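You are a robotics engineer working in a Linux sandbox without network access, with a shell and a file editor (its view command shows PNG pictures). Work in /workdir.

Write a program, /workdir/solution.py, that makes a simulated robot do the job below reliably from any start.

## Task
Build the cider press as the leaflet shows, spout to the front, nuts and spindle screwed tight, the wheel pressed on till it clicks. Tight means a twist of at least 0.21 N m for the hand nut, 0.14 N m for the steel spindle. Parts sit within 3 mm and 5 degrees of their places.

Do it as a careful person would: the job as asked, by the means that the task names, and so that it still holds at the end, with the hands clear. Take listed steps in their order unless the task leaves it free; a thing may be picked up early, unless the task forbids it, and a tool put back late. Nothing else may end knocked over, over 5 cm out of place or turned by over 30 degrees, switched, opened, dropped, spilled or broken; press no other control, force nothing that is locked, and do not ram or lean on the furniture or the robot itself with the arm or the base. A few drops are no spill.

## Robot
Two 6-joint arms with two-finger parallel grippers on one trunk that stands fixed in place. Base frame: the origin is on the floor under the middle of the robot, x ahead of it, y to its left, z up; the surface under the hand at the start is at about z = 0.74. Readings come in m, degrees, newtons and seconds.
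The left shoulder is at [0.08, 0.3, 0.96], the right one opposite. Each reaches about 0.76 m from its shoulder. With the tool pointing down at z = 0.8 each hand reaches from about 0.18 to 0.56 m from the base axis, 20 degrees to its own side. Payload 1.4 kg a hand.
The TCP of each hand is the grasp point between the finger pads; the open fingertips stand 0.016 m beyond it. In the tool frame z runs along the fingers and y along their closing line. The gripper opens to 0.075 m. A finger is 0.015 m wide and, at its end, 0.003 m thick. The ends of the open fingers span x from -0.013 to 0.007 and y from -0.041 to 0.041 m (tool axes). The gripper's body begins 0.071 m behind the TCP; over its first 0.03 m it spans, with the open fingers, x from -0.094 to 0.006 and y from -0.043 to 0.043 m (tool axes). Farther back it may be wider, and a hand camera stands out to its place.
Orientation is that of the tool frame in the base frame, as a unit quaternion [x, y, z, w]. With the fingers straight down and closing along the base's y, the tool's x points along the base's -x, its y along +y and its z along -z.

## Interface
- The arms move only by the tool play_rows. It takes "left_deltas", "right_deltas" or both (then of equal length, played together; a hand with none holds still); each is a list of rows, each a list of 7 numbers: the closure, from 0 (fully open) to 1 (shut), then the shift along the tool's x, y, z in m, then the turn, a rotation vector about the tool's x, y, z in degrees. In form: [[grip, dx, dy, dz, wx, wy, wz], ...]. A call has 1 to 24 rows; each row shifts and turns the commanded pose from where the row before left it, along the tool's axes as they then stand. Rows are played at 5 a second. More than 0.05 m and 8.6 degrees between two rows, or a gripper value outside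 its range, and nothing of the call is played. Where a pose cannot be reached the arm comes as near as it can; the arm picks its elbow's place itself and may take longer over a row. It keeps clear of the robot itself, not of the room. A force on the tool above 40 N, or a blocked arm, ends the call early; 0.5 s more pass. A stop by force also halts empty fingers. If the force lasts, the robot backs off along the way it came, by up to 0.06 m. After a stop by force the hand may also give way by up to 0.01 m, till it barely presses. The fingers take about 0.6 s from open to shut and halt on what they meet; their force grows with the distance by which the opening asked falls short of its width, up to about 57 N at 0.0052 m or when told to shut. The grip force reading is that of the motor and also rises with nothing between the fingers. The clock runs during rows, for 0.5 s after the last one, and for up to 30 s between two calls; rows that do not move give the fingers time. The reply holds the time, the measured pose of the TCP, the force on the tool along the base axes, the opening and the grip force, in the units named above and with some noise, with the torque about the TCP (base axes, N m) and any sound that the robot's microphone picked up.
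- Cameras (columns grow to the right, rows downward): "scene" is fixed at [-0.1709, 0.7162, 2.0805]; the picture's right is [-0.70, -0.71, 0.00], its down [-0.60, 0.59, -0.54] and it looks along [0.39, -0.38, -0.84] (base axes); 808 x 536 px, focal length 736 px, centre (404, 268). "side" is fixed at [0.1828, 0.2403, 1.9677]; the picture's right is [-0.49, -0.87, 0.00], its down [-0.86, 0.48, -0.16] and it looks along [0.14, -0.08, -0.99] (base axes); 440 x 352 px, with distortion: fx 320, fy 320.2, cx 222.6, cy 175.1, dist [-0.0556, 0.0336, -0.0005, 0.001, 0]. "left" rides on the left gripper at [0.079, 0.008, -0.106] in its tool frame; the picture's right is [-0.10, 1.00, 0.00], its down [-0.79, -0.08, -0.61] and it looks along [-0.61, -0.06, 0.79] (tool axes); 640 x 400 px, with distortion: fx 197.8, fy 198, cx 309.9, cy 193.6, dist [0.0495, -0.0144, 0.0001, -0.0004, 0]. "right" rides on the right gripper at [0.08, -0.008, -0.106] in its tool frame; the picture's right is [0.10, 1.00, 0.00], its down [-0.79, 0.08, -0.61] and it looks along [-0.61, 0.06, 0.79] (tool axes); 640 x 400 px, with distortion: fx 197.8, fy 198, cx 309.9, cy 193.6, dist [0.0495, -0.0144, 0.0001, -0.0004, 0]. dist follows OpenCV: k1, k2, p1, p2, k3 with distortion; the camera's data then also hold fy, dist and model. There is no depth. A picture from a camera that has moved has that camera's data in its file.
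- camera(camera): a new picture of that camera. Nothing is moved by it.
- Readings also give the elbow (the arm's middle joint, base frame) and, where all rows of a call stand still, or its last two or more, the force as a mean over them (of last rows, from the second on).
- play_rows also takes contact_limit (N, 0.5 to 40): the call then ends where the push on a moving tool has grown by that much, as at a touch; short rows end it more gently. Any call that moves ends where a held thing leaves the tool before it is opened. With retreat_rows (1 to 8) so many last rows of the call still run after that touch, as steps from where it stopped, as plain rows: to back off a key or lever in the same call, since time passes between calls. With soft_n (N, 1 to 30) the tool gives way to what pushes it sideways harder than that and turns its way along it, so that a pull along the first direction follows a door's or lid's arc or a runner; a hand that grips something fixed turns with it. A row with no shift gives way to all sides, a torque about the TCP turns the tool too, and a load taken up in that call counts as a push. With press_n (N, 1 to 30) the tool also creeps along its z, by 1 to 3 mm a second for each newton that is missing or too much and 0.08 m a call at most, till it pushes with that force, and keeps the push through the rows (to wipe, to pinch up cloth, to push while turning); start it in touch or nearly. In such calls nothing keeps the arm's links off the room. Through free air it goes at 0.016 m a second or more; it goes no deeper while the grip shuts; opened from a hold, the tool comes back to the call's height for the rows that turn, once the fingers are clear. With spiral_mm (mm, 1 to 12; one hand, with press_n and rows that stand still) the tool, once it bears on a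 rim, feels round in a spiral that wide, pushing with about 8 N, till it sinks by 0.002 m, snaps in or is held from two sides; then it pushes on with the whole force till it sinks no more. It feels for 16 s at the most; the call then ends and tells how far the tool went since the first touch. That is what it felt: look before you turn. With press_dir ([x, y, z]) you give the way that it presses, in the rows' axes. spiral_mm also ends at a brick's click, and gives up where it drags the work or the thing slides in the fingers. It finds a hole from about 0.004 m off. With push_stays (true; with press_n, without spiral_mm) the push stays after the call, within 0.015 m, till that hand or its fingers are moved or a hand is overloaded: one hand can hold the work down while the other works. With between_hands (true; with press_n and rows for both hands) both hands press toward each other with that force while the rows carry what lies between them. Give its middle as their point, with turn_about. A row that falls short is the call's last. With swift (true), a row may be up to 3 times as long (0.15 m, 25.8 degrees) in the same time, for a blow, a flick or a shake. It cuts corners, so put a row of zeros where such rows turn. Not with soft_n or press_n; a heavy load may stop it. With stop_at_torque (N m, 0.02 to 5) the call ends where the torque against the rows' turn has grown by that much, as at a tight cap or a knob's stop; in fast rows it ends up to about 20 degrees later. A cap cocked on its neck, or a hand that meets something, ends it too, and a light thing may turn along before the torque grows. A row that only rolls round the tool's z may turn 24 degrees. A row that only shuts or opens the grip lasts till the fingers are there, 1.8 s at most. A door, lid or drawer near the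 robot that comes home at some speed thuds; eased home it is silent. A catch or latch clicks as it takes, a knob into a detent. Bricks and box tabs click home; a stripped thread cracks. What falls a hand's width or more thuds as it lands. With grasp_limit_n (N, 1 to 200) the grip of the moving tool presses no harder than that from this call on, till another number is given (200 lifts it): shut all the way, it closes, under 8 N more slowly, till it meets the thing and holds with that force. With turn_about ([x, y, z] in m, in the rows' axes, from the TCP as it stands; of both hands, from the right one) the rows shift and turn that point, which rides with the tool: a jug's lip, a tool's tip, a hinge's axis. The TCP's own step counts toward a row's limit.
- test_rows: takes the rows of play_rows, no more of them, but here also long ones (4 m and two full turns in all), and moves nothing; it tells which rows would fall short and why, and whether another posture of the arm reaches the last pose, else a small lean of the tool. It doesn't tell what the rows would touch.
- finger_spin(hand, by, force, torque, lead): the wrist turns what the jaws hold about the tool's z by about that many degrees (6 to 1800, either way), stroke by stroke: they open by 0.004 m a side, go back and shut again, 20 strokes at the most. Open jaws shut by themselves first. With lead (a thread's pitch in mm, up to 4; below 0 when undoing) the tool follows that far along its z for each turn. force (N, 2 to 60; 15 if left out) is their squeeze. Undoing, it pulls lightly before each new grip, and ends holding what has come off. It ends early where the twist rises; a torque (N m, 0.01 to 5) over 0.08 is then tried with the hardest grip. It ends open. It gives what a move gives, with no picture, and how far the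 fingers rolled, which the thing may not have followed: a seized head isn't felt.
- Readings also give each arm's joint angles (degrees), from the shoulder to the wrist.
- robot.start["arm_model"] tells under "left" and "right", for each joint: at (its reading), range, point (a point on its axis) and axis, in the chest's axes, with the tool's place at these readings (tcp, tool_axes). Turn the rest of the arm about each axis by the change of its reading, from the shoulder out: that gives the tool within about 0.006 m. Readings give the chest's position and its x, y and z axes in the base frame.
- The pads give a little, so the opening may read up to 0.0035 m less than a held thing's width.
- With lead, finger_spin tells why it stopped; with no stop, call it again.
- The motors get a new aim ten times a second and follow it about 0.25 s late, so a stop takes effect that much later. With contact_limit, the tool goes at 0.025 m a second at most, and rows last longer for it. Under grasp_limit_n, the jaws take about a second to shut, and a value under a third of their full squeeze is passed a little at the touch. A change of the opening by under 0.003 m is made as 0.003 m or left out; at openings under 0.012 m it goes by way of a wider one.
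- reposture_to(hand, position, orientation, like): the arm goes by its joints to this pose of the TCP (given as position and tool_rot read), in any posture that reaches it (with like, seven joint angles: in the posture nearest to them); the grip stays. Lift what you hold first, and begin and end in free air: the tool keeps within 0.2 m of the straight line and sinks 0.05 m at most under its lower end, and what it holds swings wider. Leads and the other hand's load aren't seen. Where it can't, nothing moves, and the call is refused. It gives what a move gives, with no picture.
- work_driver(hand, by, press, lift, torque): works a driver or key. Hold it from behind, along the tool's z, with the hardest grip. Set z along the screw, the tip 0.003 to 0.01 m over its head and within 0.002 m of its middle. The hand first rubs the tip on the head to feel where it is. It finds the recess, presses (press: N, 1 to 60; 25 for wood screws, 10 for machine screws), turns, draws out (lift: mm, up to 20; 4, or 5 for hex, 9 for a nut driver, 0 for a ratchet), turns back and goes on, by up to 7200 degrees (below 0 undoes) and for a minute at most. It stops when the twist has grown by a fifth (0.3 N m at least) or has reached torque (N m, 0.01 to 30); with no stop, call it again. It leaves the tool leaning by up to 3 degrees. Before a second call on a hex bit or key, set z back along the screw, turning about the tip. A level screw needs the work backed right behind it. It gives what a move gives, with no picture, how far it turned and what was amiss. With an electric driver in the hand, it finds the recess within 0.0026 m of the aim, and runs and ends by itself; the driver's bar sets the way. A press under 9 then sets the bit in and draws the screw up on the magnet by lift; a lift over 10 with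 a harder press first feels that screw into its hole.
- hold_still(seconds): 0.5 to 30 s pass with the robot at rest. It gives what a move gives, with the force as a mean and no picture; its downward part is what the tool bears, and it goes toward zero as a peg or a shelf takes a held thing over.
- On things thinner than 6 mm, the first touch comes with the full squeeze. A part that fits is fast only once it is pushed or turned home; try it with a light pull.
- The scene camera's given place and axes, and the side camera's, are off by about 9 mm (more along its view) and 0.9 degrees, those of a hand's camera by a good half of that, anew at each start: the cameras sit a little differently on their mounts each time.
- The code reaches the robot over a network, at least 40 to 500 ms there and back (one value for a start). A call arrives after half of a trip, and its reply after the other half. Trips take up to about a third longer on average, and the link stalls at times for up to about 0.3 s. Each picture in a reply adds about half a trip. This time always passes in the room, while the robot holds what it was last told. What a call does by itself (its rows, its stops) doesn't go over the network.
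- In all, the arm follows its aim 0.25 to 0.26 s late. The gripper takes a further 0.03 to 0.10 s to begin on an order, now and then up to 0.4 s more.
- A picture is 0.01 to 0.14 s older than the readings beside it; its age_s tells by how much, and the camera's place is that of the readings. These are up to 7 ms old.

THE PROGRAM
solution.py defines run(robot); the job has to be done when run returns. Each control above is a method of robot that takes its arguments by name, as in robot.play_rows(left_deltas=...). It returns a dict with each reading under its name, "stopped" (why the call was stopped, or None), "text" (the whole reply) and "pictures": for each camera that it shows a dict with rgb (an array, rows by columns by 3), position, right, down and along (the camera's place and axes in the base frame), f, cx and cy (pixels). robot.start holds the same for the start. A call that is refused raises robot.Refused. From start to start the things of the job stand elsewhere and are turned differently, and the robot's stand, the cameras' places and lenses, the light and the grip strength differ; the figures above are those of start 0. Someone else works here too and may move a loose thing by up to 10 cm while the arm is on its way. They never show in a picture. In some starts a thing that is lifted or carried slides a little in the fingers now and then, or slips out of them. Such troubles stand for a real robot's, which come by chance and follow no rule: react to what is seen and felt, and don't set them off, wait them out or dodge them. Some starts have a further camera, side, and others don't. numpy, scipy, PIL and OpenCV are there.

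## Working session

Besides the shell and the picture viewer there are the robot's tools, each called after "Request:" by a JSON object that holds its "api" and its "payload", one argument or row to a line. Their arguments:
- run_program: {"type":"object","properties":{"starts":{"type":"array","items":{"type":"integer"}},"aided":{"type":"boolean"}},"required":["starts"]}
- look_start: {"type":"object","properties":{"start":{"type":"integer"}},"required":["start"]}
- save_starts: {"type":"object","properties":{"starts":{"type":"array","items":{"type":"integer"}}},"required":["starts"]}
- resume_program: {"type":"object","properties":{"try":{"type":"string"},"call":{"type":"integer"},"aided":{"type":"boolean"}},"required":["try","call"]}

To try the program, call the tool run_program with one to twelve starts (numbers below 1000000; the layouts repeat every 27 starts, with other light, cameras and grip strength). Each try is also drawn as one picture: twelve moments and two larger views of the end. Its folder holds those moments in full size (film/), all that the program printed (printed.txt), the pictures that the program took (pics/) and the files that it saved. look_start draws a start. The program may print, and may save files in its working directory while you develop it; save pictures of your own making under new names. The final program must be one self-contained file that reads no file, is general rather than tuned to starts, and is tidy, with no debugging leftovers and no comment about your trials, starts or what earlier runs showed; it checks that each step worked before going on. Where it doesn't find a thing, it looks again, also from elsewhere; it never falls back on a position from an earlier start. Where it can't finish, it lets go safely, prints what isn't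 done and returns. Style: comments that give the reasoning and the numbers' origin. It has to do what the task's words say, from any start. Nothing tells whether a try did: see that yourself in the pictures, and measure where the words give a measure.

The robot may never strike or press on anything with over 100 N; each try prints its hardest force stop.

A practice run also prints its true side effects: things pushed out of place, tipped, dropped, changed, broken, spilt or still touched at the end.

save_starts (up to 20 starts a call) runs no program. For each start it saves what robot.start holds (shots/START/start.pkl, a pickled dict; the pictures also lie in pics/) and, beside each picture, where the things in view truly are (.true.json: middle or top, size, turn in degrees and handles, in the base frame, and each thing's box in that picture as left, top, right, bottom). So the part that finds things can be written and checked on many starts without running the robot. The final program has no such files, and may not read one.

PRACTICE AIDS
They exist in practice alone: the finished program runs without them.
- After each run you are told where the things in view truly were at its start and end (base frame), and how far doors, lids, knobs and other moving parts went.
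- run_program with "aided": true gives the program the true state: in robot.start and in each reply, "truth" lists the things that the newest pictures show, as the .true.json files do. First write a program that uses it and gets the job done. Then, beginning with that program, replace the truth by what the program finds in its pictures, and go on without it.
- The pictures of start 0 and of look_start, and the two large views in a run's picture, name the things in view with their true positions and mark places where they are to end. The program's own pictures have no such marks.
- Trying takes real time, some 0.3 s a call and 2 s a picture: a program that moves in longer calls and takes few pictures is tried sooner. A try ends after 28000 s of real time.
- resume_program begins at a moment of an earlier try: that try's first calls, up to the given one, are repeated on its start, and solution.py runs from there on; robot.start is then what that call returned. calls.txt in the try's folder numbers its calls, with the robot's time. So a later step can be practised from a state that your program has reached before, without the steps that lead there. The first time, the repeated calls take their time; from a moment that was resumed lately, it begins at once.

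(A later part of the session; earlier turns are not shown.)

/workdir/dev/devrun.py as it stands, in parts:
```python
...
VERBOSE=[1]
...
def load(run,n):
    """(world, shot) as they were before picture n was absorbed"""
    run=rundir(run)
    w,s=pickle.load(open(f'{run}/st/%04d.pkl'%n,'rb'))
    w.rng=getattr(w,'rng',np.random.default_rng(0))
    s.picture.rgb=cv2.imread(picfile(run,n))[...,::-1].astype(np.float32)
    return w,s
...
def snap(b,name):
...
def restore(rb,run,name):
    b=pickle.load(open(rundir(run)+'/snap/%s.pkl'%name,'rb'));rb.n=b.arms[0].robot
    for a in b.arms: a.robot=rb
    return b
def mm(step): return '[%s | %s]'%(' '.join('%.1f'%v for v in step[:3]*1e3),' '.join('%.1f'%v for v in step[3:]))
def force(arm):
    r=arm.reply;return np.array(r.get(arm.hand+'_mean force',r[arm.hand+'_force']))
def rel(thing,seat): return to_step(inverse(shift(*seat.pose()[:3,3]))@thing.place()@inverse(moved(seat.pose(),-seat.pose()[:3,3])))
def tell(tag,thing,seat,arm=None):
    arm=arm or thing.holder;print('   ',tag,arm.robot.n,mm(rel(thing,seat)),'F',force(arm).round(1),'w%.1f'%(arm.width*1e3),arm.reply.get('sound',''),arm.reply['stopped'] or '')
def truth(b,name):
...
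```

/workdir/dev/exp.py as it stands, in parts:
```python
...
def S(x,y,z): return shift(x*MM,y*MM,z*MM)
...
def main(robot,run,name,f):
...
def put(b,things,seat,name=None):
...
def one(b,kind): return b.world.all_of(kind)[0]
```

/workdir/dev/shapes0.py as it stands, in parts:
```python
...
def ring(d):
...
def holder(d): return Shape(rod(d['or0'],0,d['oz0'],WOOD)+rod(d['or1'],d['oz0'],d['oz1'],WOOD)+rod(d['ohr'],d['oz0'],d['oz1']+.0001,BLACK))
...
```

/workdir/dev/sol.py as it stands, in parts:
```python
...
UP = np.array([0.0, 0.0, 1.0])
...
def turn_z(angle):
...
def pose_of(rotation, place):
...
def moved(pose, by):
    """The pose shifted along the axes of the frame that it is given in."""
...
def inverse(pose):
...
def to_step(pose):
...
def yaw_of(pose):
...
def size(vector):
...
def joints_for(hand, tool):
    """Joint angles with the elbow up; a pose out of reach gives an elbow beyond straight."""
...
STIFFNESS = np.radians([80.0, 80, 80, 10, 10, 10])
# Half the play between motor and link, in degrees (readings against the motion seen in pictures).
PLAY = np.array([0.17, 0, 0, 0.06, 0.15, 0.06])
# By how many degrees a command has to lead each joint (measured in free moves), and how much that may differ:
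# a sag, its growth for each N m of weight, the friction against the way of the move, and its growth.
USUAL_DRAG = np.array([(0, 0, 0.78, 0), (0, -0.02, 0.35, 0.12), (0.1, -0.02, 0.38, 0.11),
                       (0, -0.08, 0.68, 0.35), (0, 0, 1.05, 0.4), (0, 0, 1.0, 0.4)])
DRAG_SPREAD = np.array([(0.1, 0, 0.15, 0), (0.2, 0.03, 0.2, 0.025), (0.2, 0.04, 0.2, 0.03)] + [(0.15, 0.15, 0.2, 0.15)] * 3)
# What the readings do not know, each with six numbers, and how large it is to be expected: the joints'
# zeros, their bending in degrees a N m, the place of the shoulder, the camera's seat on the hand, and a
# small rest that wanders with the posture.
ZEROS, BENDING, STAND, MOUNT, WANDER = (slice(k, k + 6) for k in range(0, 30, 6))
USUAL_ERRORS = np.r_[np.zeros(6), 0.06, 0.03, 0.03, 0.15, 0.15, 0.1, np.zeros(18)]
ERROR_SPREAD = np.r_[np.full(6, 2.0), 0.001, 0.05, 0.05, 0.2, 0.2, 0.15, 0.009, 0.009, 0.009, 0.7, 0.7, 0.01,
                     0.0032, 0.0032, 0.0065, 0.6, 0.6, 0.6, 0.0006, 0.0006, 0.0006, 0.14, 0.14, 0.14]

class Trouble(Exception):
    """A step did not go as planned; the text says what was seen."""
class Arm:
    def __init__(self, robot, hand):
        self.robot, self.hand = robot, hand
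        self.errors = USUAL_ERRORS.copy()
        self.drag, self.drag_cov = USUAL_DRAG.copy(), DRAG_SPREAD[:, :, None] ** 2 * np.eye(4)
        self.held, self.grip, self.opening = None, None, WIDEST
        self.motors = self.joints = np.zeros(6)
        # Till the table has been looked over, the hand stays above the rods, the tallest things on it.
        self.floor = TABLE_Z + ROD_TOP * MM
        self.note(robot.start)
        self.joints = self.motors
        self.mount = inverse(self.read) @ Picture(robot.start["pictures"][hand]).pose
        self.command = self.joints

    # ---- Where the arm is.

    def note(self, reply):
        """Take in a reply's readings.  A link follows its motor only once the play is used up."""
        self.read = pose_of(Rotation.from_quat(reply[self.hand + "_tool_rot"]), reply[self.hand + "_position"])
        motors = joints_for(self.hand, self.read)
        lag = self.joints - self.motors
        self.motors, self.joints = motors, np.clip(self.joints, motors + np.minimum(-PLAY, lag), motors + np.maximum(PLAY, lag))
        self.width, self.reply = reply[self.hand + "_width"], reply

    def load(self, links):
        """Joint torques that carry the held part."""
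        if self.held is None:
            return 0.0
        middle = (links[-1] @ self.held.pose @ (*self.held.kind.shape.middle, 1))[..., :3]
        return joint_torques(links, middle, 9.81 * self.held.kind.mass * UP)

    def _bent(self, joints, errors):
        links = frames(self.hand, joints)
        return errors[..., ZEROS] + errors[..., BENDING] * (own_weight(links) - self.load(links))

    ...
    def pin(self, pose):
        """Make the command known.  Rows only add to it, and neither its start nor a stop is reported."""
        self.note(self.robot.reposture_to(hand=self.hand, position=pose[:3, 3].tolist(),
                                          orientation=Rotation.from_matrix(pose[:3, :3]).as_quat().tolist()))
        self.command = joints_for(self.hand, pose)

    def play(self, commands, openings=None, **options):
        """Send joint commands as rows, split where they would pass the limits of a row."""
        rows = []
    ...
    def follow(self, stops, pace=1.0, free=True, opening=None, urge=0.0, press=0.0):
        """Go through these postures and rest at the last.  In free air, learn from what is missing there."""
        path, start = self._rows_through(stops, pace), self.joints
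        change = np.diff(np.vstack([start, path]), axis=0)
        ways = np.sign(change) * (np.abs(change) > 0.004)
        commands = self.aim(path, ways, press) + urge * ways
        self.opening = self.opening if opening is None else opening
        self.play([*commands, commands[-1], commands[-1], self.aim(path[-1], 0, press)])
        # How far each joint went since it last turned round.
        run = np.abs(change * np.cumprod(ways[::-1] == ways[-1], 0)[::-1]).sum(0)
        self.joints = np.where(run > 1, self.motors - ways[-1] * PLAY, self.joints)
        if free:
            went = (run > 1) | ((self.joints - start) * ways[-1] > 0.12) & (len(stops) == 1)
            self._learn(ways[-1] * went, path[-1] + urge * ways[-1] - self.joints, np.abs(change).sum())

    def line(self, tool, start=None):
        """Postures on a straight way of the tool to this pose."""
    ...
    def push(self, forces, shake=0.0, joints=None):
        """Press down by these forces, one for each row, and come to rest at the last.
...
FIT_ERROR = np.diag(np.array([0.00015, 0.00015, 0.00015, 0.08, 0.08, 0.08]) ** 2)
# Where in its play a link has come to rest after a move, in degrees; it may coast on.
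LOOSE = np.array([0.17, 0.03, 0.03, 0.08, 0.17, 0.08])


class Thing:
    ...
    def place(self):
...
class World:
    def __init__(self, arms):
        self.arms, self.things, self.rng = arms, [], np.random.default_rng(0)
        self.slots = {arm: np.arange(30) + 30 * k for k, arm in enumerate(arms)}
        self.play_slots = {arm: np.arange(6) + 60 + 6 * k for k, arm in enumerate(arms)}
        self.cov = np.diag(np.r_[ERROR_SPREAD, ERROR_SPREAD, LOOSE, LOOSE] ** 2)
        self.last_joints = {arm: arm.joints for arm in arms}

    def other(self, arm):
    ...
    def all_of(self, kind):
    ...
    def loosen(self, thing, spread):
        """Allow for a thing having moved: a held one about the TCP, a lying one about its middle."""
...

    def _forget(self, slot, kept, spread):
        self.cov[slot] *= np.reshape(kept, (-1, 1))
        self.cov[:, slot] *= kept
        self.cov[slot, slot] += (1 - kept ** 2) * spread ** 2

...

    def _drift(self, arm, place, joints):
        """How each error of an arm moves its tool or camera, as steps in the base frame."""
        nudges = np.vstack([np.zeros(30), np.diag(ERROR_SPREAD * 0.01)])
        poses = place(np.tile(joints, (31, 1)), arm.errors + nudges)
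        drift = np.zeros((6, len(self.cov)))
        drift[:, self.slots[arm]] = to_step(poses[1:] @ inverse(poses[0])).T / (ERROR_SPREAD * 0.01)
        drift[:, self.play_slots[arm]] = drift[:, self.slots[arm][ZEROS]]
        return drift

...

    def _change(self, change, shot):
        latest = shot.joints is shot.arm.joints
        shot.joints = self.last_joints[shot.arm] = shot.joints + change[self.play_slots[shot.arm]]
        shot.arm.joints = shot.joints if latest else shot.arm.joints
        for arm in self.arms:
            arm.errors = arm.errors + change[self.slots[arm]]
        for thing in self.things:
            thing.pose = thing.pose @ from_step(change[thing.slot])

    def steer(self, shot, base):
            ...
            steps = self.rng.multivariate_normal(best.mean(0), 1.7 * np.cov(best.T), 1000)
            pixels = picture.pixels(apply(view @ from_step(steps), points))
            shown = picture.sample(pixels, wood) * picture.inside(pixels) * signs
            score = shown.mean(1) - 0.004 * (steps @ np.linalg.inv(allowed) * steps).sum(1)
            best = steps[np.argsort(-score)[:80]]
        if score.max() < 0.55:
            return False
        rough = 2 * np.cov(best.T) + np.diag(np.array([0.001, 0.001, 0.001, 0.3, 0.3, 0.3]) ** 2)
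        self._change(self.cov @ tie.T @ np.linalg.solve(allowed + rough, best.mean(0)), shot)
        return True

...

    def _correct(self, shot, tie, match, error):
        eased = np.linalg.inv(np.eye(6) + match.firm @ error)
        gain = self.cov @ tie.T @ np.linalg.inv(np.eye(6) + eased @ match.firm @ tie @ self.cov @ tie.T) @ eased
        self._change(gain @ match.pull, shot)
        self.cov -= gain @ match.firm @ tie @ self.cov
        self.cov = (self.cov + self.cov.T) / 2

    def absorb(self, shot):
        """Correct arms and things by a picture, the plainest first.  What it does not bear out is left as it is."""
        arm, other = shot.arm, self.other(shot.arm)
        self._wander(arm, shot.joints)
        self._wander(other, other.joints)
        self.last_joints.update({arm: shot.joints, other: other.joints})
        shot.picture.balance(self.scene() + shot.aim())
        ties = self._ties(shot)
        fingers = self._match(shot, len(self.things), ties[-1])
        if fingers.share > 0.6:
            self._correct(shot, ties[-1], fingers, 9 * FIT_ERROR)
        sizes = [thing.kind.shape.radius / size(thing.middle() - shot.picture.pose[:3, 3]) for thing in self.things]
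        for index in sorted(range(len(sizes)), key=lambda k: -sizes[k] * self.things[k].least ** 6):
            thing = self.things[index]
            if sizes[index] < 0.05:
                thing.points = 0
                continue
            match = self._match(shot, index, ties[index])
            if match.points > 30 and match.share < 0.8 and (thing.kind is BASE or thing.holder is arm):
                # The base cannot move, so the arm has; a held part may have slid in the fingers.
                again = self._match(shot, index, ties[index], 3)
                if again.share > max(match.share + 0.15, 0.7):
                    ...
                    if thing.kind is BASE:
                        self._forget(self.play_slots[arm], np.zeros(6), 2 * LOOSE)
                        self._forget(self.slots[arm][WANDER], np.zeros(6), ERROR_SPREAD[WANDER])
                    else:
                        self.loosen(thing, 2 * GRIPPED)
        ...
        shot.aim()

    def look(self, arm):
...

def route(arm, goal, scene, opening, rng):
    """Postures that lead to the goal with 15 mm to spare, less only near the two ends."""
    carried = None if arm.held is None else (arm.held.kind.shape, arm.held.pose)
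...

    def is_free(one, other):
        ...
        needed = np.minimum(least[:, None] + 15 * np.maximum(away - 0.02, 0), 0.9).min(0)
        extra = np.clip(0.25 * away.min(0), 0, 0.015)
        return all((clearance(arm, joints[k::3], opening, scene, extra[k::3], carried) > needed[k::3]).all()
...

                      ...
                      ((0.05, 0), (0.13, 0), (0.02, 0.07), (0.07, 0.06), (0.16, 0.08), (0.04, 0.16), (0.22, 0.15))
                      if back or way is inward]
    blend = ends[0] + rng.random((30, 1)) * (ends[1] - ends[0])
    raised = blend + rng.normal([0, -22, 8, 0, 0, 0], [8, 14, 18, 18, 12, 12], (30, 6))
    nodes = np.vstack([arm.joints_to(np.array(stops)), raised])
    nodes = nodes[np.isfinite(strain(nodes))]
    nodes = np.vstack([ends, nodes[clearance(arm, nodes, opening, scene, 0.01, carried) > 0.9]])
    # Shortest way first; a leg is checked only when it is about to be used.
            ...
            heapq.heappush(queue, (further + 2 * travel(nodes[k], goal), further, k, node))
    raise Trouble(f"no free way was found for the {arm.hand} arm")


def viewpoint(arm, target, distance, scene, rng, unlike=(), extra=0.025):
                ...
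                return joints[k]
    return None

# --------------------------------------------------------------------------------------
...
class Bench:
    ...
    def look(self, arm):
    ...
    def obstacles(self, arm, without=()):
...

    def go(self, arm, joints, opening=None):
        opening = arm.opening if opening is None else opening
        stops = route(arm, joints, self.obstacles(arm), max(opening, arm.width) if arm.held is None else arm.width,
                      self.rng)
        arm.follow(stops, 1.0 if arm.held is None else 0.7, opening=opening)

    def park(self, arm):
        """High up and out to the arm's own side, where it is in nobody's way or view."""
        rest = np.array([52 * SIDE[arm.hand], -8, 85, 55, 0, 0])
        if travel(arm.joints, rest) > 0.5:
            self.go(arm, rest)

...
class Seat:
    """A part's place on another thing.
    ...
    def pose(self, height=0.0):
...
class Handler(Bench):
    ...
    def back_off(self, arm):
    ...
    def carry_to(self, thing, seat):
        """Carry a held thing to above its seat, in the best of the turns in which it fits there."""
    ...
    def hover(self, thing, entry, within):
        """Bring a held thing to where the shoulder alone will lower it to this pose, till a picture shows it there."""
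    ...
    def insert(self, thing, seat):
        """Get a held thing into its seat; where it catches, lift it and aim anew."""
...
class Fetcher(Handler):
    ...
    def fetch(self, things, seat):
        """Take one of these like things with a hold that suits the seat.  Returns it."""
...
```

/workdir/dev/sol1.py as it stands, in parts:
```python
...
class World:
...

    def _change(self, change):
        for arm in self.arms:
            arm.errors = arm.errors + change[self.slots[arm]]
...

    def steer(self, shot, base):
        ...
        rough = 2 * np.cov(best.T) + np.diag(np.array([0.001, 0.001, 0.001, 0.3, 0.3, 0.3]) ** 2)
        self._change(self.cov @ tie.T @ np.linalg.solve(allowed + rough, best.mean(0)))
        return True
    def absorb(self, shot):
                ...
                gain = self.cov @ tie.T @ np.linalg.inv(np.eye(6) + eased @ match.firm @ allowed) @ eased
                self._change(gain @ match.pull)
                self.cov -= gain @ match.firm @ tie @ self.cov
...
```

```bash
cd /workdir/dev; python - <<'E'
import re
p='src/50_arm.py';s=open(p).read()
s=s.replace('''# Half the play between motor and link, in degrees (readings against the motion seen in pictures).
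PLAY = np.array([0.17, 0, 0, 0.06, 0.15, 0.06])
''','''# A reading leads its link by up to so many degrees, on the side of the motor's torque (readings against the
# motion seen in pictures).  It shows only in the first joint, which bears no weight.
PLAY = np.array([0.14, 0, 0, 0, 0, 0])
''')
s=s.replace("USUAL_DRAG = np.array([(0, 0, 0.78, 0)","USUAL_DRAG = np.array([(0, 0, 0.6, 0)")
s=s.replace("(0, -0.08, 0.68, 0.35), (0, 0, 1.05, 0.4), (0, 0, 1.0, 0.4)])","(0, -0.08, 0.62, 0.35), (0, 0, 0.9, 0.4), (0, 0, 0.94, 0.4)])")
s=s.replace('''# zeros, their bending in degrees a N m, the place of the shoulder, the camera's seat on the hand, and a
# small rest that wanders with the posture.
ZEROS, BENDING, STAND, MOUNT, WANDER = (slice(k, k + 6) for k in range(0, 30, 6))
USUAL_ERRORS = np.r_[np.zeros(6), 0.06, 0.03, 0.03, 0.15, 0.15, 0.1, np.zeros(18)]
''','''# zeros, their bending in degrees a N m, the place of the shoulder, the camera's seat on the hand, a small
# rest that wanders with the posture, and what each joint's last move has left of its play.
ZEROS, BENDING, STAND, MOUNT, WANDER, LOOSE = (slice(k, k + 6) for k in range(0, 36, 6))
USUAL_ERRORS = np.r_[np.zeros(6), 0.06, 0.03, 0.03, 0.15, 0.15, 0.1, np.zeros(24)]
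''')
s=s.replace('''0.0006, 0.0006, 0.0006, 0.14, 0.14, 0.14]''','''0.0006, 0.0006, 0.0006, 0.14, 0.14, 0.14,
                     0.07, 0.03, 0.03, 0.08, 0.1, 0.08]''')
s=s.replace('''        self.motors = self.joints = np.zeros(6)
''','''        self.command = np.zeros(6)
''')
s=s.replace('''        self.joints = self.motors
        self.mount''','''        self.mount''')
s=s.replace('''        self.command = self.joints

''','''        self.command = self.joints = joints_for(hand, self.read)

''')
a=s.index('    def note(');b=s.index('    def load(')
s=s[:a]+'''    def note(self, reply):
        self.read = pose_of(Rotation.from_quat(reply[self.hand + "_tool_rot"]), reply[self.hand + "_position"])
        motors = joints_for(self.hand, self.read)
        self.joints = motors - PLAY * np.tanh((self.command - motors) / 0.12)
        self.width, self.reply = reply[self.hand + "_width"], reply

'''+s[b:]
s=s.replace("return errors[..., ZEROS] + errors[..., BENDING]","return errors[..., ZEROS] + errors[..., LOOSE] + errors[..., BENDING]")
s=s.replace('''        self.note(self.robot.reposture_to(hand=self.hand, position=pose[:3, 3].tolist(),
                                          orientation=Rotation.from_matrix(pose[:3, :3]).as_quat().tolist()))
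        self.command = joints_for(self.hand, pose)
''','''        self.command = joints_for(self.hand, pose)
        self.note(self.robot.reposture_to(hand=self.hand, position=pose[:3, 3].tolist(),
                                          orientation=Rotation.from_matrix(pose[:3, :3]).as_quat().tolist()))
''')
s=s.replace('''        # How far each joint went since it last turned round.
        run = np.abs(change * np.cumprod(ways[::-1] == ways[-1], 0)[::-1]).sum(0)
        self.joints = np.where(run > 1, self.motors - ways[-1] * PLAY, self.joints)
        if free:
''','''        if free:
            # How far each joint went since it last turned round.
            run = np.abs(change * np.cumprod(ways[::-1] == ways[-1], 0)[::-1]).sum(0)
''')
open(p,'w').write(s)

p='src/60_world.py';s=open(p).read()
s=s.replace('''# Where in its play a link has come to rest after a move, in degrees; it may coast on.
LOOSE = np.array([0.17, 0.03, 0.03, 0.08, 0.17, 0.08])
''','')
s=s.replace('''        self.slots = {arm: np.arange(30) + 30 * k for k, arm in enumerate(arms)}
        self.play_slots = {arm: np.arange(6) + 60 + 6 * k for k, arm in enumerate(arms)}
        self.cov = np.diag(np.r_[ERROR_SPREAD, ERROR_SPREAD, LOOSE, LOOSE] ** 2)
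''','''        self.slots = dict(zip(arms, np.arange(2 * len(ERROR_SPREAD)).reshape(2, -1)))
        self.cov = np.diag(np.tile(ERROR_SPREAD, 2) ** 2)
''')
a=s.index('    def _forget(');b=s.index('    def _drift(')
s=s[:a]+'''    def _forget(self, arm, errors, kept):
        slot = self.slots[arm][errors]
        arm.errors[errors] *= kept
        self.cov[slot] *= np.reshape(kept, (-1, 1))
        self.cov[:, slot] *= kept
        self.cov[slot, slot] += (1 - kept ** 2) * ERROR_SPREAD[errors] ** 2

    def _wander(self, arm, joints):
        """The unexplained rest of an arm's error is forgotten over about 15 degrees of travel, its play sooner."""
        turns = np.abs(joints - self.last_joints[arm])
        kept = np.exp(-(size(turns) + 0.3) / 15)
        self._forget(arm, WANDER, kept)
        self._forget(arm, LOOSE, 0.9 * kept * np.exp(-turns / 1.5))
        self.last_joints[arm] = joints

'''+s[b:]
s=s.replace("nudges = np.vstack([np.zeros(30), np.diag(ERROR_SPREAD * 0.01)])","nudges = np.vstack([0 * ERROR_SPREAD, np.diag(ERROR_SPREAD * 0.01)])")
s=s.replace("np.tile(joints, (31, 1))","np.tile(joints, (len(nudges), 1))")
s=s.replace('''        drift[:, self.play_slots[arm]] = drift[:, self.slots[arm][ZEROS]]
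''','')
s=s.replace('''    def _change(self, change, shot):
        latest = shot.joints is shot.arm.joints
        shot.joints = self.last_joints[shot.arm] = shot.joints + change[self.play_slots[shot.arm]]
        shot.arm.joints = shot.joints if latest else shot.arm.joints
''','''    def _change(self, change):
''')
s=s.replace("best.mean(0)), shot)","best.mean(0)))").replace("self._change(gain @ match.pull, shot)","self._change(gain @ match.pull)")
s=s.replace("def _correct(self, shot, tie,","def _correct(self, tie,").replace("self._correct(shot, ties","self._correct(ties")
s=s.replace('''        self.last_joints.update({arm: shot.joints, other: other.joints})
''','')
s=s.replace('''                        self._forget(self.play_slots[arm], np.zeros(6), 2 * LOOSE)
                        self._forget(self.slots[arm][WANDER], np.zeros(6), ERROR_SPREAD[WANDER])
''','''                        self.cov[self.slots[arm][-12:], self.slots[arm][-12:]] += 4 * ERROR_SPREAD[-12:] ** 2
''')
open(p,'w').write(s)

p='src/70_routes.py';s=open(p).read()
s=s.replace('''def route(arm, goal, scene, opening, rng):
    """Postures that lead to the goal with 15 mm to spare, less only near the two ends."""''','''def route(arm, goal, scene, opening, spare, rng):
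    """Postures that lead to the goal with some room to spare, less only near the two ends.  None if there are none."""''')
s=s.replace("extra = np.clip(0.25 * away.min(0), 0, 0.015)","extra = spare * np.minimum(away.min(0) / 0.06, 1)")
s=s.replace('''                      if back or way is inward]
''','''                      if back or way is inward]
        stops += [moved(tool, 0.035 * turn_z(heading)[:3, 0] + 0.008 * UP) for heading in range(0, 360, 45)]
''')
s=s.replace("scene, 0.01, carried) > 0.9]])","scene, spare / 2, carried) > 0.9]])")
s=s.replace('''    raise Trouble(f"no free way was found for the {arm.hand} arm")
''','''    return None
''')
open(p,'w').write(s)
p='src/80_survey.py';s=open(p).read()
a=s.index('    def go(');b=s.index('    def park(')
s=s[:a]+'''    def go(self, arm, joints, opening=None):
        """Go to a posture by a free way, and the more slowly the narrower that is."""
        opening = arm.opening if opening is None else opening
        width = max(opening, arm.width) if arm.held is None else arm.width
        for spare, pace in ((0.015, 1.0), (0.008, 0.6), (0.004, 0.35)):
            stops = route(arm, joints, self.obstacles(arm), width, spare, self.rng)
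            if stops is not None:
                return arm.follow(stops, pace * (1.0 if arm.held is None else 0.7), opening=opening)
        raise Trouble(f"no free way was found for the {arm.hand} arm")

'''+s[b:]
open(p,'w').write(s)

p='devrun.py';s=open(p).read()
s=s.replace('''    for a in b.arms: a.robot=rb
    return b''','''    for a in b.arms: a.robot=rb
    upgrade(b.world)
    return b
def upgrade(w):
    if len(w.arms[0].errors)==30:
        for a in w.arms:
            a.errors=np.r_[a.errors,np.zeros(6)];w.slots[a]=np.r_[w.slots[a],w.play_slots[a]];a.drag=a.drag-np.outer([.17,0,0,.06,.15,.06],[0,0,1,0])
            m=joints_for(a.hand,a.read);a.joints=m-PLAY*np.tanh((a.command-m)/.12)''')
s=s.replace("    w.rng=getattr(w,'rng',np.random.default_rng(0))\n","    w.rng=getattr(w,'rng',np.random.default_rng(0));upgrade(w)\n")
open(p,'w').write(s)
E
python build.py; grep -n "motors\|play_slots" sol.py; cat fl.py | head -30; cat t15.py
```

```text
778:        motors = joints_for(self.hand, self.read)
779:        self.joints = motors - PLAY * np.tanh((self.command - motors) / 0.12)
from devrun import *
F=pickle.load(open(rundir(sys.argv[1])+'/follow.pkl','rb'))
f=lambda v:' '.join('%5.2f'%x if abs(x)>.004 else '    .' for x in v)
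for r in F[int(sys.argv[2]):int(sys.argv[3])]:
    d=r['goal']-r['j0'];L=np.where(d>0,r['lead'][1],r['lead'][-1])*(np.abs(d)>.004)
    print(r['n'],'want',f(d),'| miss',f(r['j1']-r['goal']),'| lead',f(L))
from ideal import *
import sol
S=lambda x,y,z:shift(x*MM,y*MM,z*MM)
class Sim(Fetcher):
    """moves are taken for granted"""
    def look(s,arm): pass
    def park(s,arm): arm.joints=np.array([52*SIDE[arm.hand],-8,85,55,0,0.])
    def go(s,arm,joints,opening=None):
        opening=arm.opening if opening is None else opening
        route(arm,joints,s.obstacles(arm),max(opening,arm.width) if arm.held is None else arm.width,s.rng);arm.joints=joints;arm.opening=opening
        if arm.held is None: arm.width=opening
def follow(a,stops,*x,**k): a.joints=np.array(stops[-1])
def fingers(a,o,**k): a.opening=o;a.width=o or a.want
Arm.follow=follow;Arm.settle=lambda *a,**k:False;Arm.set_fingers=fingers;Arm.push=lambda *a,**k:None;Thing.confirmed=lambda s:True
_take=Handler.take
def take(s,thing,site,hold):
    site.arm.want=holds_of(thing.kind)[0][hold].width;_take(s,thing,site,hold);LOG.append('%s%d'%(site.arm.hand[0].upper(),hold//240))
Handler.take=take;Handler.report=lambda *a:None
LOG=[];sol.print=lambda *a:LOG.append(' '.join(map(str,a[2:])) if a[0]=='fetch' else 'HOOK %.0f %.1f'%a[1:3])
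def put(b,things,seat):
    LOG.clear();t=time.time();th=things[0]
    try:
        th=b.fetch(things,seat);b.carry_to(th,seat);a=th.holder;a.joints=a.joints_to(seat.pose(seat.free)@inverse(th.pose));LOG.append('tilt%.0f'%lean_of(a.tool()@turn_x(180)));b.let_go(th,seat)
    except Trouble as e:
        LOG.append('!!'+str(e))
        for x in things:
            if x.holder: th=x
        b.world.put(th,seat.pose(),SEATED)
        for a in b.arms: b.park(a)
    th.seated=True;print('  ',th.kind.name,' '.join(LOG).replace('direct','d'),'%.0fs'%(time.time()-t),end=';',flush=True);return th
if __name__=='__main__':
  for n in map(int,sys.argv[2:]):
    b=ideal(n,Sim);w=b.world;b.table=b.table_outline();print('\n',n,b.base.pose[:2,3],end='');do=sys.argv[1]
    def P(things,seat,key):
        if key in do: return put(b,things,seat)
        things[0].pose=seat.pose();things[0].seated=True;return things[0]
    pan=P(w.all_of(PAN),Seat(b.base,S(0,0,22),9,1.2),'p');ring=P(w.all_of(RING),Seat(pan,S(0,0,3.6),8,1,2.5),'r');y0=round(yaw_of(ring.pose)/45)*45
    for k in (0,4,1,7,2,5,3,6): P([s for s in w.all_of(STAVE) if not s.seated],Seat(ring,turn_z(45*k-y0)@S(60.4,0,4)@turn_z(90),16,.8,7),'s')
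    P(w.all_of(HOOP),Seat(ring,S(0,0,104),8,1),'h');P(w.all_of(RAM),Seat(pan,S(0,0,12),105,1),'a')
    beam=P(w.all_of(BEAM),Seat(b.base,S(0,0,165.5)@turn_z(90),39,1),'b')
    for y in (122,-122): P([s for s in w.all_of(NUT) if not s.seated],Seat(b.base,S(0,y,200),5,1),'n')
    sp=P(w.all_of(SPINDLE),Seat(b.base,S(0,0,185),5,1),'x');sp.pose=b.base.pose@S(0,0,149.6);P(w.all_of(WHEEL),Seat(sp,S(0,0,64.5),14,1),'w')
```

```bash
cd /workdir; cat > solution.py <<'E'
import sys; sys.path.insert(0,'/workdir/dev')
from exp import *
def f(b):
    w=b.world;VERBOSE[0]=1
    pan=one(b,PAN);ring=one(b,RING)
    y0=round(yaw_of(ring.pose)/45)*45
    for k in (6,):
        print('slot',k);put(b,[s for s in w.all_of(STAVE) if not s.seated],Seat(ring,turn_z(45*k-y0)@S(60.4,0,4)@turn_z(90),16,.8,7),'stave%d'%k)
    for s in w.all_of(STAVE): print(mm(to_step(inverse(ring.pose)@s.pose)))
    seat=Seat(ring,S(0,0,94),10,1,0)
    th=b.fetch(w.all_of(HOOP),seat);print('held',mm(to_step(th.pose)),th.holder.width);b.carry_to(th,seat);snap(b,'hoop_above');arm=th.holder
    b.hover(th,lambda:seat.pose(seat.entry-.001),.001);tell('hover',th,seat);snap(b,'hoop_hover')
    for h in (8,5,2,-1,-4,-7):
        arm.follow(arm.line(seat.pose(h*MM)@inverse(th.pose)),.08,free=False);tell('down %d'%h,th,seat)
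    w.loosen(th,GRIPPED);b.look(arm);tell('look',th,seat)
    arm.push(np.r_[1,2,3,4,4,4,4,4,4,4,4,4],.6);tell('push',th,seat)
    w.loosen(th,GRIPPED);b.look(arm);tell('look',th,seat)
    arm.push(np.r_[2,0,0]);tell('relax',th,seat)
    w.put(th,th.place(),ASKEW);b.back_off(arm);b.look(arm);tell('left',th,seat,arm);print(truth(b,'hoop'),truth(b,'ring'));snap(b,'hoop')
def run(robot): main(robot,'023_start0','stave3',f)
E
```

```text
(no output)
```

Request:
{"api": "resume_program", "payload": {
  "try": "023_start0",
  "call": 486,
  "aided": true
}}

```text
start 0: the program ran to its end; ended at 925 s after 89 calls; force stops 0; side effects: none; picture: runs/024_start0/film.png
truly, at the start (base frame, m): juice pan middle [0.39, 0.422, 0.752], turned -180.0 degrees; slotted ring middle [0.616, 0.355, 0.75], turned 120.0 degrees; oak stave middle [0.299, -0.105, 0.798], turned -90.0 degrees; oak stave middle [0.299, -0.159, 0.798], turned -90.0 degrees; oak stave middle [0.299, -0.213, 0.798], turned -90.0 degrees; oak stave middle [0.299, -0.267, 0.798], turned -90.0 degrees; oak stave middle [0.349, -0.105, 0.798], turned -90.0 degrees; oak stave middle [0.349, -0.159, 0.798], turned -90.0 degrees; oak stave middle [0.349, -0.213, 0.798], turned -90.0 degrees; oak stave middle [0.349, -0.267, 0.798], turned -90.0 degrees; top hoop middle [0.537, -0.157, 0.749], turned 26.0 degrees; wooden ram middle [0.461, -0.354, 0.798], turned 89.0 degrees; cross beam middle [0.311, 0.08, 0.751], turned -94.0 degrees; hand nut middle [0.329, 0.549, 0.749], turned -113.0 degrees; hand nut middle [0.392, 0.281, 0.749], turned -89.0 degrees; steel spindle middle [0.298, -0.366, 0.751], turned -77.0 degrees
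truly, at the end (base frame, m): juice pan middle [0.48, 0.101, 0.774], turned -90.0 degrees; slotted ring middle [0.497, 0.101, 0.776], turned 90.0 degrees; oak stave middle [0.54, 0.144, 0.82], turned -45.0 degrees; oak stave middle [0.455, 0.059, 0.82], turned -45.0 degrees; oak stave middle [0.539, 0.058, 0.82], turned -135.0 degrees; oak stave middle [0.497, 0.041, 0.82], turned -180.0 degrees; oak stave middle [0.558, 0.101, 0.82], turned -90.0 degrees; oak stave middle [0.497, 0.161, 0.82], turned 0.0 degrees; oak stave middle [0.438, 0.1, 0.82], turned -90.0 degrees; oak stave middle [0.454, 0.143, 0.82], turned -135.0 degrees; top hoop middle [0.5, 0.102, 0.867], turned 0.0 degrees; wooden ram middle [0.461, -0.354, 0.798], turned 89.0 degrees; cross beam middle [0.311, 0.08, 0.751], turned -94.0 degrees; hand nut middle [0.329, 0.549, 0.749], turned -113.0 degrees; hand nut middle [0.392, 0.281, 0.749], turned -89.0 degrees; steel spindle middle [0.298, -0.366, 0.751], turned -77.0 degrees
*100/53
  #527 r cam 0.6mm 0.12° (0.3s) bas88/247 sta*100/51
    hover 527 [-0.6 0.8 19.3 | 0.3 2.5 0.4] F [ 1.9  1.  -0.3] w9.0  
    down 528 [-1.4 -0.2 14.8 | -0.2 2.9 0.3] F [ 0.   0.3 -1.1] w9.0  
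    down 529 [1.2 0.1 12.9 | -0.0 2.0 -0.0] F [ 2.4  2.5 -0.2] w9.0  
    down 530 [1.5 0.9 5.5 | 0.5 0.1 0.1] F [ 1.6  1.4 -0.1] w9.0  
  #531 r cam 0.6mm 0.10° (0.2s) bas91/257 sta*100/42
    look 531 [1.3 0.6 5.5 | 0.5 0.6 -0.0] F [ 1.6  1.4 -0.1] w9.0  
  #534 r cam 0.5mm 0.07° (0.2s) bas88/234
    left 534 [-0.2 0.6 0.1 | 0.2 0.0 0.1] F [0.6 1.4 0.1] w24.0  
== snap stave6 call 534 t 859.6
[-45.4 38.6 4.1 | -2.2 3.1 45.6]
[-0.2 -59.8 4.1 | 0.2 0.0 0.1]
[-60.0 -0.4 3.8 | -0.5 0.1 90.2]
[42.0 -43.0 4.4 | -0.1 -0.1 44.9]
[2.5 60.1 3.5 | 3.7 -0.0 -179.3]
[-41.9 -41.9 0.4 | -0.7 -0.6 134.4]
[59.6 -0.5 4.6 | -0.1 -0.1 89.7]
[42.5 42.2 4.6 | -0.4 -0.1 134.5]
fetch hoop direct 1.1
  #536 r cam 1.6mm 0.09° (0.2s) bas91/171
  #540 r cam 0.5mm 0.13° (0.2s) bas90/166
  #543 r cam 0.3mm 0.02° (0.2s) bas90/121
  #549 r cam 1.0mm 0.13° (0.2s) bas91/158 hoo*95/200
held [8.4 61.3 17.4 | 0.3 -138.2 0.2] 0.0205
== snap hoop_above call 551 t 890.5
  #552 r cam 1.5mm 0.38° (0.2s) bas89/238 hoo*86/199
  #559 r cam 0.4mm 0.12° (0.2s) bas90/253 sta36/30 hoo*85/203
  #562 r cam 0.3mm 0.09° (0.2s) bas90/256 hoo*87/204
    hover 562 [0.0 0.3 15.2 | 0.4 -0.1 0.3] F [-1.6 -0.9 -1.3] w20.5  
== snap hoop_hover call 562 t 903.0
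    down 8 563 [-1.4 -0.0 2.8 | -0.1 0.3 0.3] F [-0.9 -0.3 -2.5] w20.5  
    down 5 564 [1.4 0.9 9.4 | 0.3 -0.1 0.0] F [ 1.2  1.3 -0.4] w20.5  
    down 2 565 [0.2 1.0 -0.7 | 0.0 0.1 -0.0] F [-0.8 -0.8 -2.7] w20.5  
    down -1 566 [1.0 -0.1 -0.9 | -0.0 -0.2 0.0] F [-0.1 -0.6 -1.6] w20.5  
    down -4 567 [4.0 1.1 -1.4 | 0.6 -0.6 -0.2] F [-1.  -0.4 -0.8] w20.5  
    down -7 568 [2.8 2.3 -1.6 | 0.5 -0.6 0.0] F [-0.6 -0.6  0.3] w20.5  
  #569 r cam 0.3mm 0.10° (0.2s) bas92/253 sta22/9 hoo*91/203
    look 569 [3.0 2.1 -1.5 | 0.6 -0.3 0.0] F [-0.6 -0.6  0.3] w20.5  
    push 570 [2.2 2.3 -2.0 | 0.5 -0.1 0.0] F [ 0.  -0.1  1.6] w20.5  
  #571 r cam 0.7mm 0.12° (0.3s) bas89/252 hoo*89/201
    look 571 [3.0 2.0 -1.6 | 0.5 -0.2 -0.0] F [ 0.  -0.1  1.6] w20.5  
    relax 572 [4.8 1.3 -0.7 | 0.7 -0.4 -0.2] F [-1.5 -0.6 -0.4] w20.5  
  #575 r cam 0.8mm 0.20° (0.3s) bas86/240
    left 575 [3.5 1.9 -2.0 | 0.1 -0.3 0.0] F [0.8 0.3 0.7] w35.5  
[([500, 102, 867], 0.0)] [([497, 101, 776], 90.0)]
== snap hoop call 575 t 924.4
time 160 wait 153 robot 924 calls 575
```

```bash
cd /workdir/dev; python sh.py 024 562 569 575 534 --raw -s 2 -c 100 0 540 260
```

```text
(no output)
```

View /workdir/tmp/a.png

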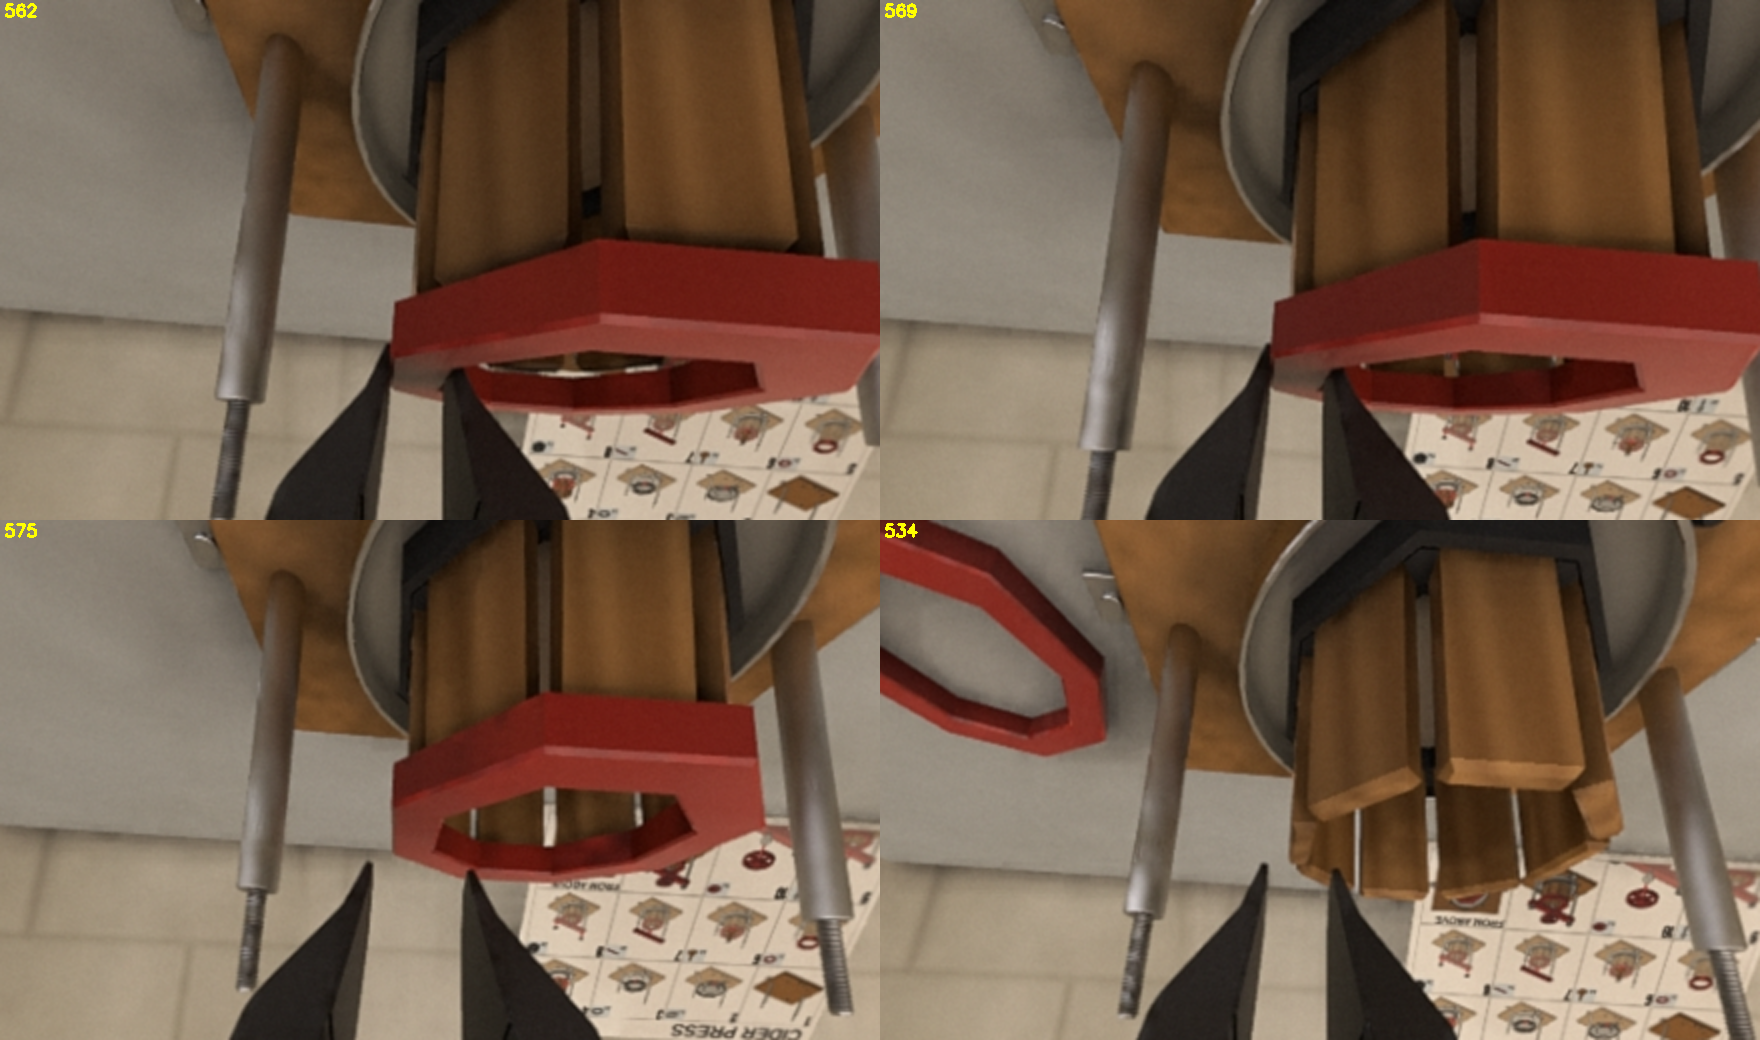

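```bash
cd /workdir/dev; python fl.py 024 0 60
```

```text
487 want -59.94 -36.66 55.95 31.18 -35.19 -107.24 | miss  0.80 -0.87  1.87 -1.45  0.53  0.80 | lead -0.50 -1.92  1.90 -0.02 -1.22 -0.93
489 want  1.83  1.97  0.99 -3.55 -0.93  1.25 | miss  0.43  0.00  0.98 -0.58 -0.03  0.01 | lead  0.38  0.61  1.71 -0.92 -1.22 -0.02
490 want -0.45 -0.48 -0.47     .     .     . | miss  0.21 -0.71  0.59 -0.23  0.04  0.20 | lead -1.00 -1.75  0.12     .     .     .
491 want     .  1.21 -1.13  0.81     .     . | miss -0.02 -0.16  0.98 -0.49 -0.07 -0.18 | lead     .  0.68 -0.03  0.56     .     .
492 want     .     . -0.52     .     .     . | miss  0.04 -0.06  0.56 -0.17  0.06  0.19 | lead     .     . -0.25     .     .     .
493 want     .     . -0.45     .     .     . | miss  0.01  0.04  0.40  0.06  0.02 -0.18 | lead     .     . -0.40     .     .     .
494 want     .     . -0.43     .     .     . | miss -0.03 -0.08  0.50 -0.15 -0.03  0.02 | lead     .     . -0.54     .     .     .
495 want     .     . -1.03  0.75     .     . | miss  0.02  0.14  0.31 -0.31 -0.02 -0.11 | lead     .     . -0.70  0.81     .     .
497 want  2.70  1.46  2.44 -5.63 -0.29  3.22 | miss  0.30  0.07  0.70 -0.25 -0.04  0.23 | lead  0.10  0.74  1.36 -0.39 -1.22 -0.03
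498 want -0.32     . -0.52     .     .     . | miss  0.05 -0.15  0.57 -0.07  0.06 -0.03 | lead -1.17     . -0.63     .     .     .
499 want     .     . -0.51     .     .     . | miss  0.20  0.03  0.21  0.08  0.04  0.09 | lead     .     . -0.78     .     .     .
500 want     . -0.49     .     .     .     . | miss -0.06  0.06  0.01 -0.04 -0.06 -0.09 | lead     . -1.32     .     .     .     .
502 want     .  0.42 -0.35     .     .     . | miss -0.05 -0.38  0.33  0.05  0.12  0.03 | lead     .  0.70 -0.80     .     .     .
503 want     .  0.39 -0.38     .     .     . | miss  0.06 -0.03  0.34 -0.12 -0.06  0.16 | lead     .  0.85 -0.95     .     .     .
504 want     .     . -0.25     .     .     . | miss -0.05  0.03 -0.31     . -0.02 -0.13 | lead     .     . -1.10     .     .     .
505 want     .     .  0.33     .     .     . | miss  0.01  0.08  0.45  0.17 -0.01     . | lead     .     .  0.86     .     .     .
506 want     .     . -0.60     .     .     . | miss -0.02  0.01 -0.14 -0.04 -0.01 -0.02 | lead     .     . -0.83     .     .     .
508 want  0.03 -3.97 -3.93  7.88     .  0.04 | miss  0.05 -0.11  0.13  0.05 -0.03  0.29 | lead -0.08 -1.36 -0.87  1.02     . -0.16
511 want 48.18 46.99 -73.77 -8.58 58.57 135.00 | miss -0.46  0.42 -1.01  0.98 -0.48 -0.61 | lead -0.08  1.08 -1.06 -0.82  0.85 -0.17
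513 want  0.13  2.96 -4.41  2.81 -0.62  1.17 | miss -0.26  0.47 -0.78  0.49 -0.22 -0.86 | lead -0.08  0.86 -0.71  0.56 -1.09 -0.17
514 want  0.16     .     .     .     .  0.86 | miss -0.13  0.11 -0.36  0.14  0.08 -0.04 | lead -0.08     .     .     .     .  0.28
515 want  0.17     .     .     .     .     . | miss -0.19  0.06 -0.16  0.09 -0.01 -0.01 | lead  0.07     .     .     .     .     .
516 want  0.19 -0.65  1.30 -0.73     .     . | miss -0.18  0.56 -1.21  0.73     .  0.01 | lead  0.22 -3.00  1.15 -1.11     .     .
517 want  0.18 -0.57  1.21 -0.73     .     . | miss -0.16  0.53 -1.10  0.66  0.01  0.02 | lead  0.37 -3.15  1.71 -1.26     .     .
518 want  0.16     .     .     .     .     . | miss -0.16  0.12 -0.24  0.13     .     . | lead  0.52     .     .     .     .     .
520 want     . -0.71  1.47 -0.89     .     . | miss -0.14  0.36 -0.84  0.58 -0.06 -0.14 | lead     . -3.00  1.84 -1.11     .     .
521 want  0.19     .     .     .     .     . | miss -0.16  0.25 -0.53  0.37  0.10  0.02 | lead -0.08     .     .     .     .     .
522 want  0.20 -0.58  1.34 -0.94     .     . | miss -0.17  0.34 -0.84  0.55  0.01  0.12 | lead  0.07 -3.23  2.08 -1.49     .     .
523 want  0.15     .     .     .     .     . | miss -0.14 -0.04     .  0.11  0.09     . | lead  0.22     .     .     .     .     .
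524 want  0.19     .     .     .     .     . | miss -0.05 -0.14  0.25 -0.17 -0.08 -0.10 | lead  0.37     .     .     .     .     .
526 want     . -0.59  1.37 -1.00     .     . | miss -0.08  0.28 -0.37  0.31 -0.18 -0.03 | lead     . -3.38  2.31 -1.74     .     .
528 want     .  0.45     .  0.02     .     . | miss  0.04  0.31 -0.56  0.36  0.14 -0.01 | lead     .  0.48     .  0.09     .     .
529 want  0.13 -0.79  2.42 -2.28  0.63  0.21 | miss -0.04  0.23 -0.64  0.43 -0.04 -0.02 | lead  0.27 -3.49  2.43 -1.85  0.95  0.29
530 want  0.74 -3.05  8.19 -6.67  1.53  0.03 | miss -0.24  0.06 -0.19 -0.16 -0.50 -0.07 | lead  0.27 -3.45  2.43 -1.88  0.97  0.29
533 want  1.80 -5.96  3.37  3.32  0.84  1.73 | miss -0.12 -0.31  0.31 -0.11 -0.16 -0.18 | lead  0.27 -3.20  2.48  0.19  0.89  0.30
535 want -37.51 -7.41 45.96 -50.48 -37.15 -52.96 | miss -0.36 -0.40  1.06 -0.97  0.21  0.59 | lead -0.97 -2.74  2.22 -1.90 -0.95 -1.21
537 want  1.06  4.78 -4.66  0.18  0.09 -0.22 | miss  0.16 -0.33  0.54  0.27  0.16 -0.07 | lead  0.40  0.82 -0.33  0.46  0.75 -1.21
538 want     .  0.36 -0.70     .     .     . | miss     . -0.25  0.62 -0.30  0.09     . | lead     .  0.99 -0.60     .     .     .
539 want     .  0.20 -0.42     .     .     . | miss -0.04 -0.22  0.46 -0.35 -0.08 -0.10 | lead     .  1.14 -0.75     .     .     .
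541 want  0.48  4.54 -4.54  0.08  0.11  0.64 | miss  0.09 -0.32  0.80  0.06  0.20 -0.12 | lead  0.31  1.01 -0.60  0.46  0.75  0.41
542 want     .  0.31 -0.82     .     .     . | miss  0.05 -0.13  0.05 -0.02 -0.06 -0.02 | lead     .  1.16 -0.93     .     .     .
544 want     .  0.12     .     .     .     . | miss  0.04  0.20 -0.18  0.23  0.06     . | lead     .  1.21     .     .     .     .
545 want     . -0.13     .     .     .     . | miss -0.02 -0.19  0.17 -0.22 -0.04  0.03 | lead     . -2.67     .     .     .     .
546 want     .  0.13     .     .     .     . | miss  0.02 -0.05 -0.10  0.13  0.01 -0.01 | lead     .  1.17     .     .     .     .
548 want     . -3.54 -0.41  3.96     .     . | miss  0.10 -0.14  0.18 -0.06  0.04  0.06 | lead     . -2.87 -1.14  0.06     .     .
551 want 35.45  3.29 -36.99 40.89 38.74 48.72 | miss -0.77  0.57  0.18  0.57 -0.46 -0.42 | lead  0.31  0.92 -1.26 -0.11  0.83  0.57
553 want  0.44 -0.90  2.19 -3.07     .  0.53 | miss  0.06  0.86 -0.50  0.55  0.08 -0.25 | lead  0.51 -3.15  1.62 -2.41     .  0.69
554 want     . -0.68     .     .     .     . | miss -0.07  0.58 -0.02  0.04 -0.10 -0.01 | lead     . -3.30     .     .     .     .
555 want     . -0.58     .     .     .     . | miss  0.05  0.45  0.16 -0.11  0.09  0.07 | lead     . -3.45     .     .     .     .
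556 want     . -0.53     .     .     .     . | miss -0.06  0.42 -0.08  0.02 -0.03 -0.04 | lead     . -3.57     .     .     .     .
557 want     . -0.37     .     .     .     . | miss -0.01  0.40 -0.14  0.10 -0.02 -0.03 | lead     . -3.72     .     .     .     .
558 want     . -0.33     .     .     .     . | miss  0.06 -0.44  0.21 -0.22  0.06  0.06 | lead     . -3.87     .     .     .     .
560 want     .  0.37     .     .     .     . | miss     .  0.34 -0.15  0.14  0.03 -0.05 | lead     .  0.76     .     .     .     .
561 want     . -0.27     .     .     .     . | miss -0.02  0.05 -0.15  0.10 -0.10 -0.05 | lead     . -3.55     .     .     .     .
563 want  0.11  0.64  0.28 -0.41  0.39  0.30 | miss     .  0.22  0.64 -0.62 -0.29 -0.16 | lead  0.47  0.59  1.85 -2.64  1.03  0.86
564 want  0.00 -0.10 -0.17  0.03  0.29  0.17 | miss -0.07     . -0.85  0.55 -0.11 -0.02 | lead  0.47 -3.57 -1.20 -0.48  1.03  0.86
565 want  0.07  0.13  1.32 -1.14  0.11  0.02 | miss  0.04  0.43 -0.17 -0.16 -0.05  0.12 | lead  0.47  0.59  1.85 -2.64  1.03  0.86
566 want -0.04 -0.29  0.62 -0.42  0.05 -0.11 | miss -0.05  0.05 -0.04 -0.20  0.04 -0.15 | lead -0.27 -3.58  1.85 -2.64  1.03 -0.68
567 want  0.06  0.09  0.48 -0.38 -0.04  0.15 | miss -0.18  0.06 -0.23 -0.68 -0.00 -0.02 | lead  0.47  0.59  1.85 -2.64 -0.79  0.86
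568 want  0.18  0.09  0.65  0.11  0.01  0.02 | miss -0.02 -0.08 -0.65 -0.10  0.01 -0.04 | lead  0.47  0.59  1.85 -0.48  1.03  0.86
```

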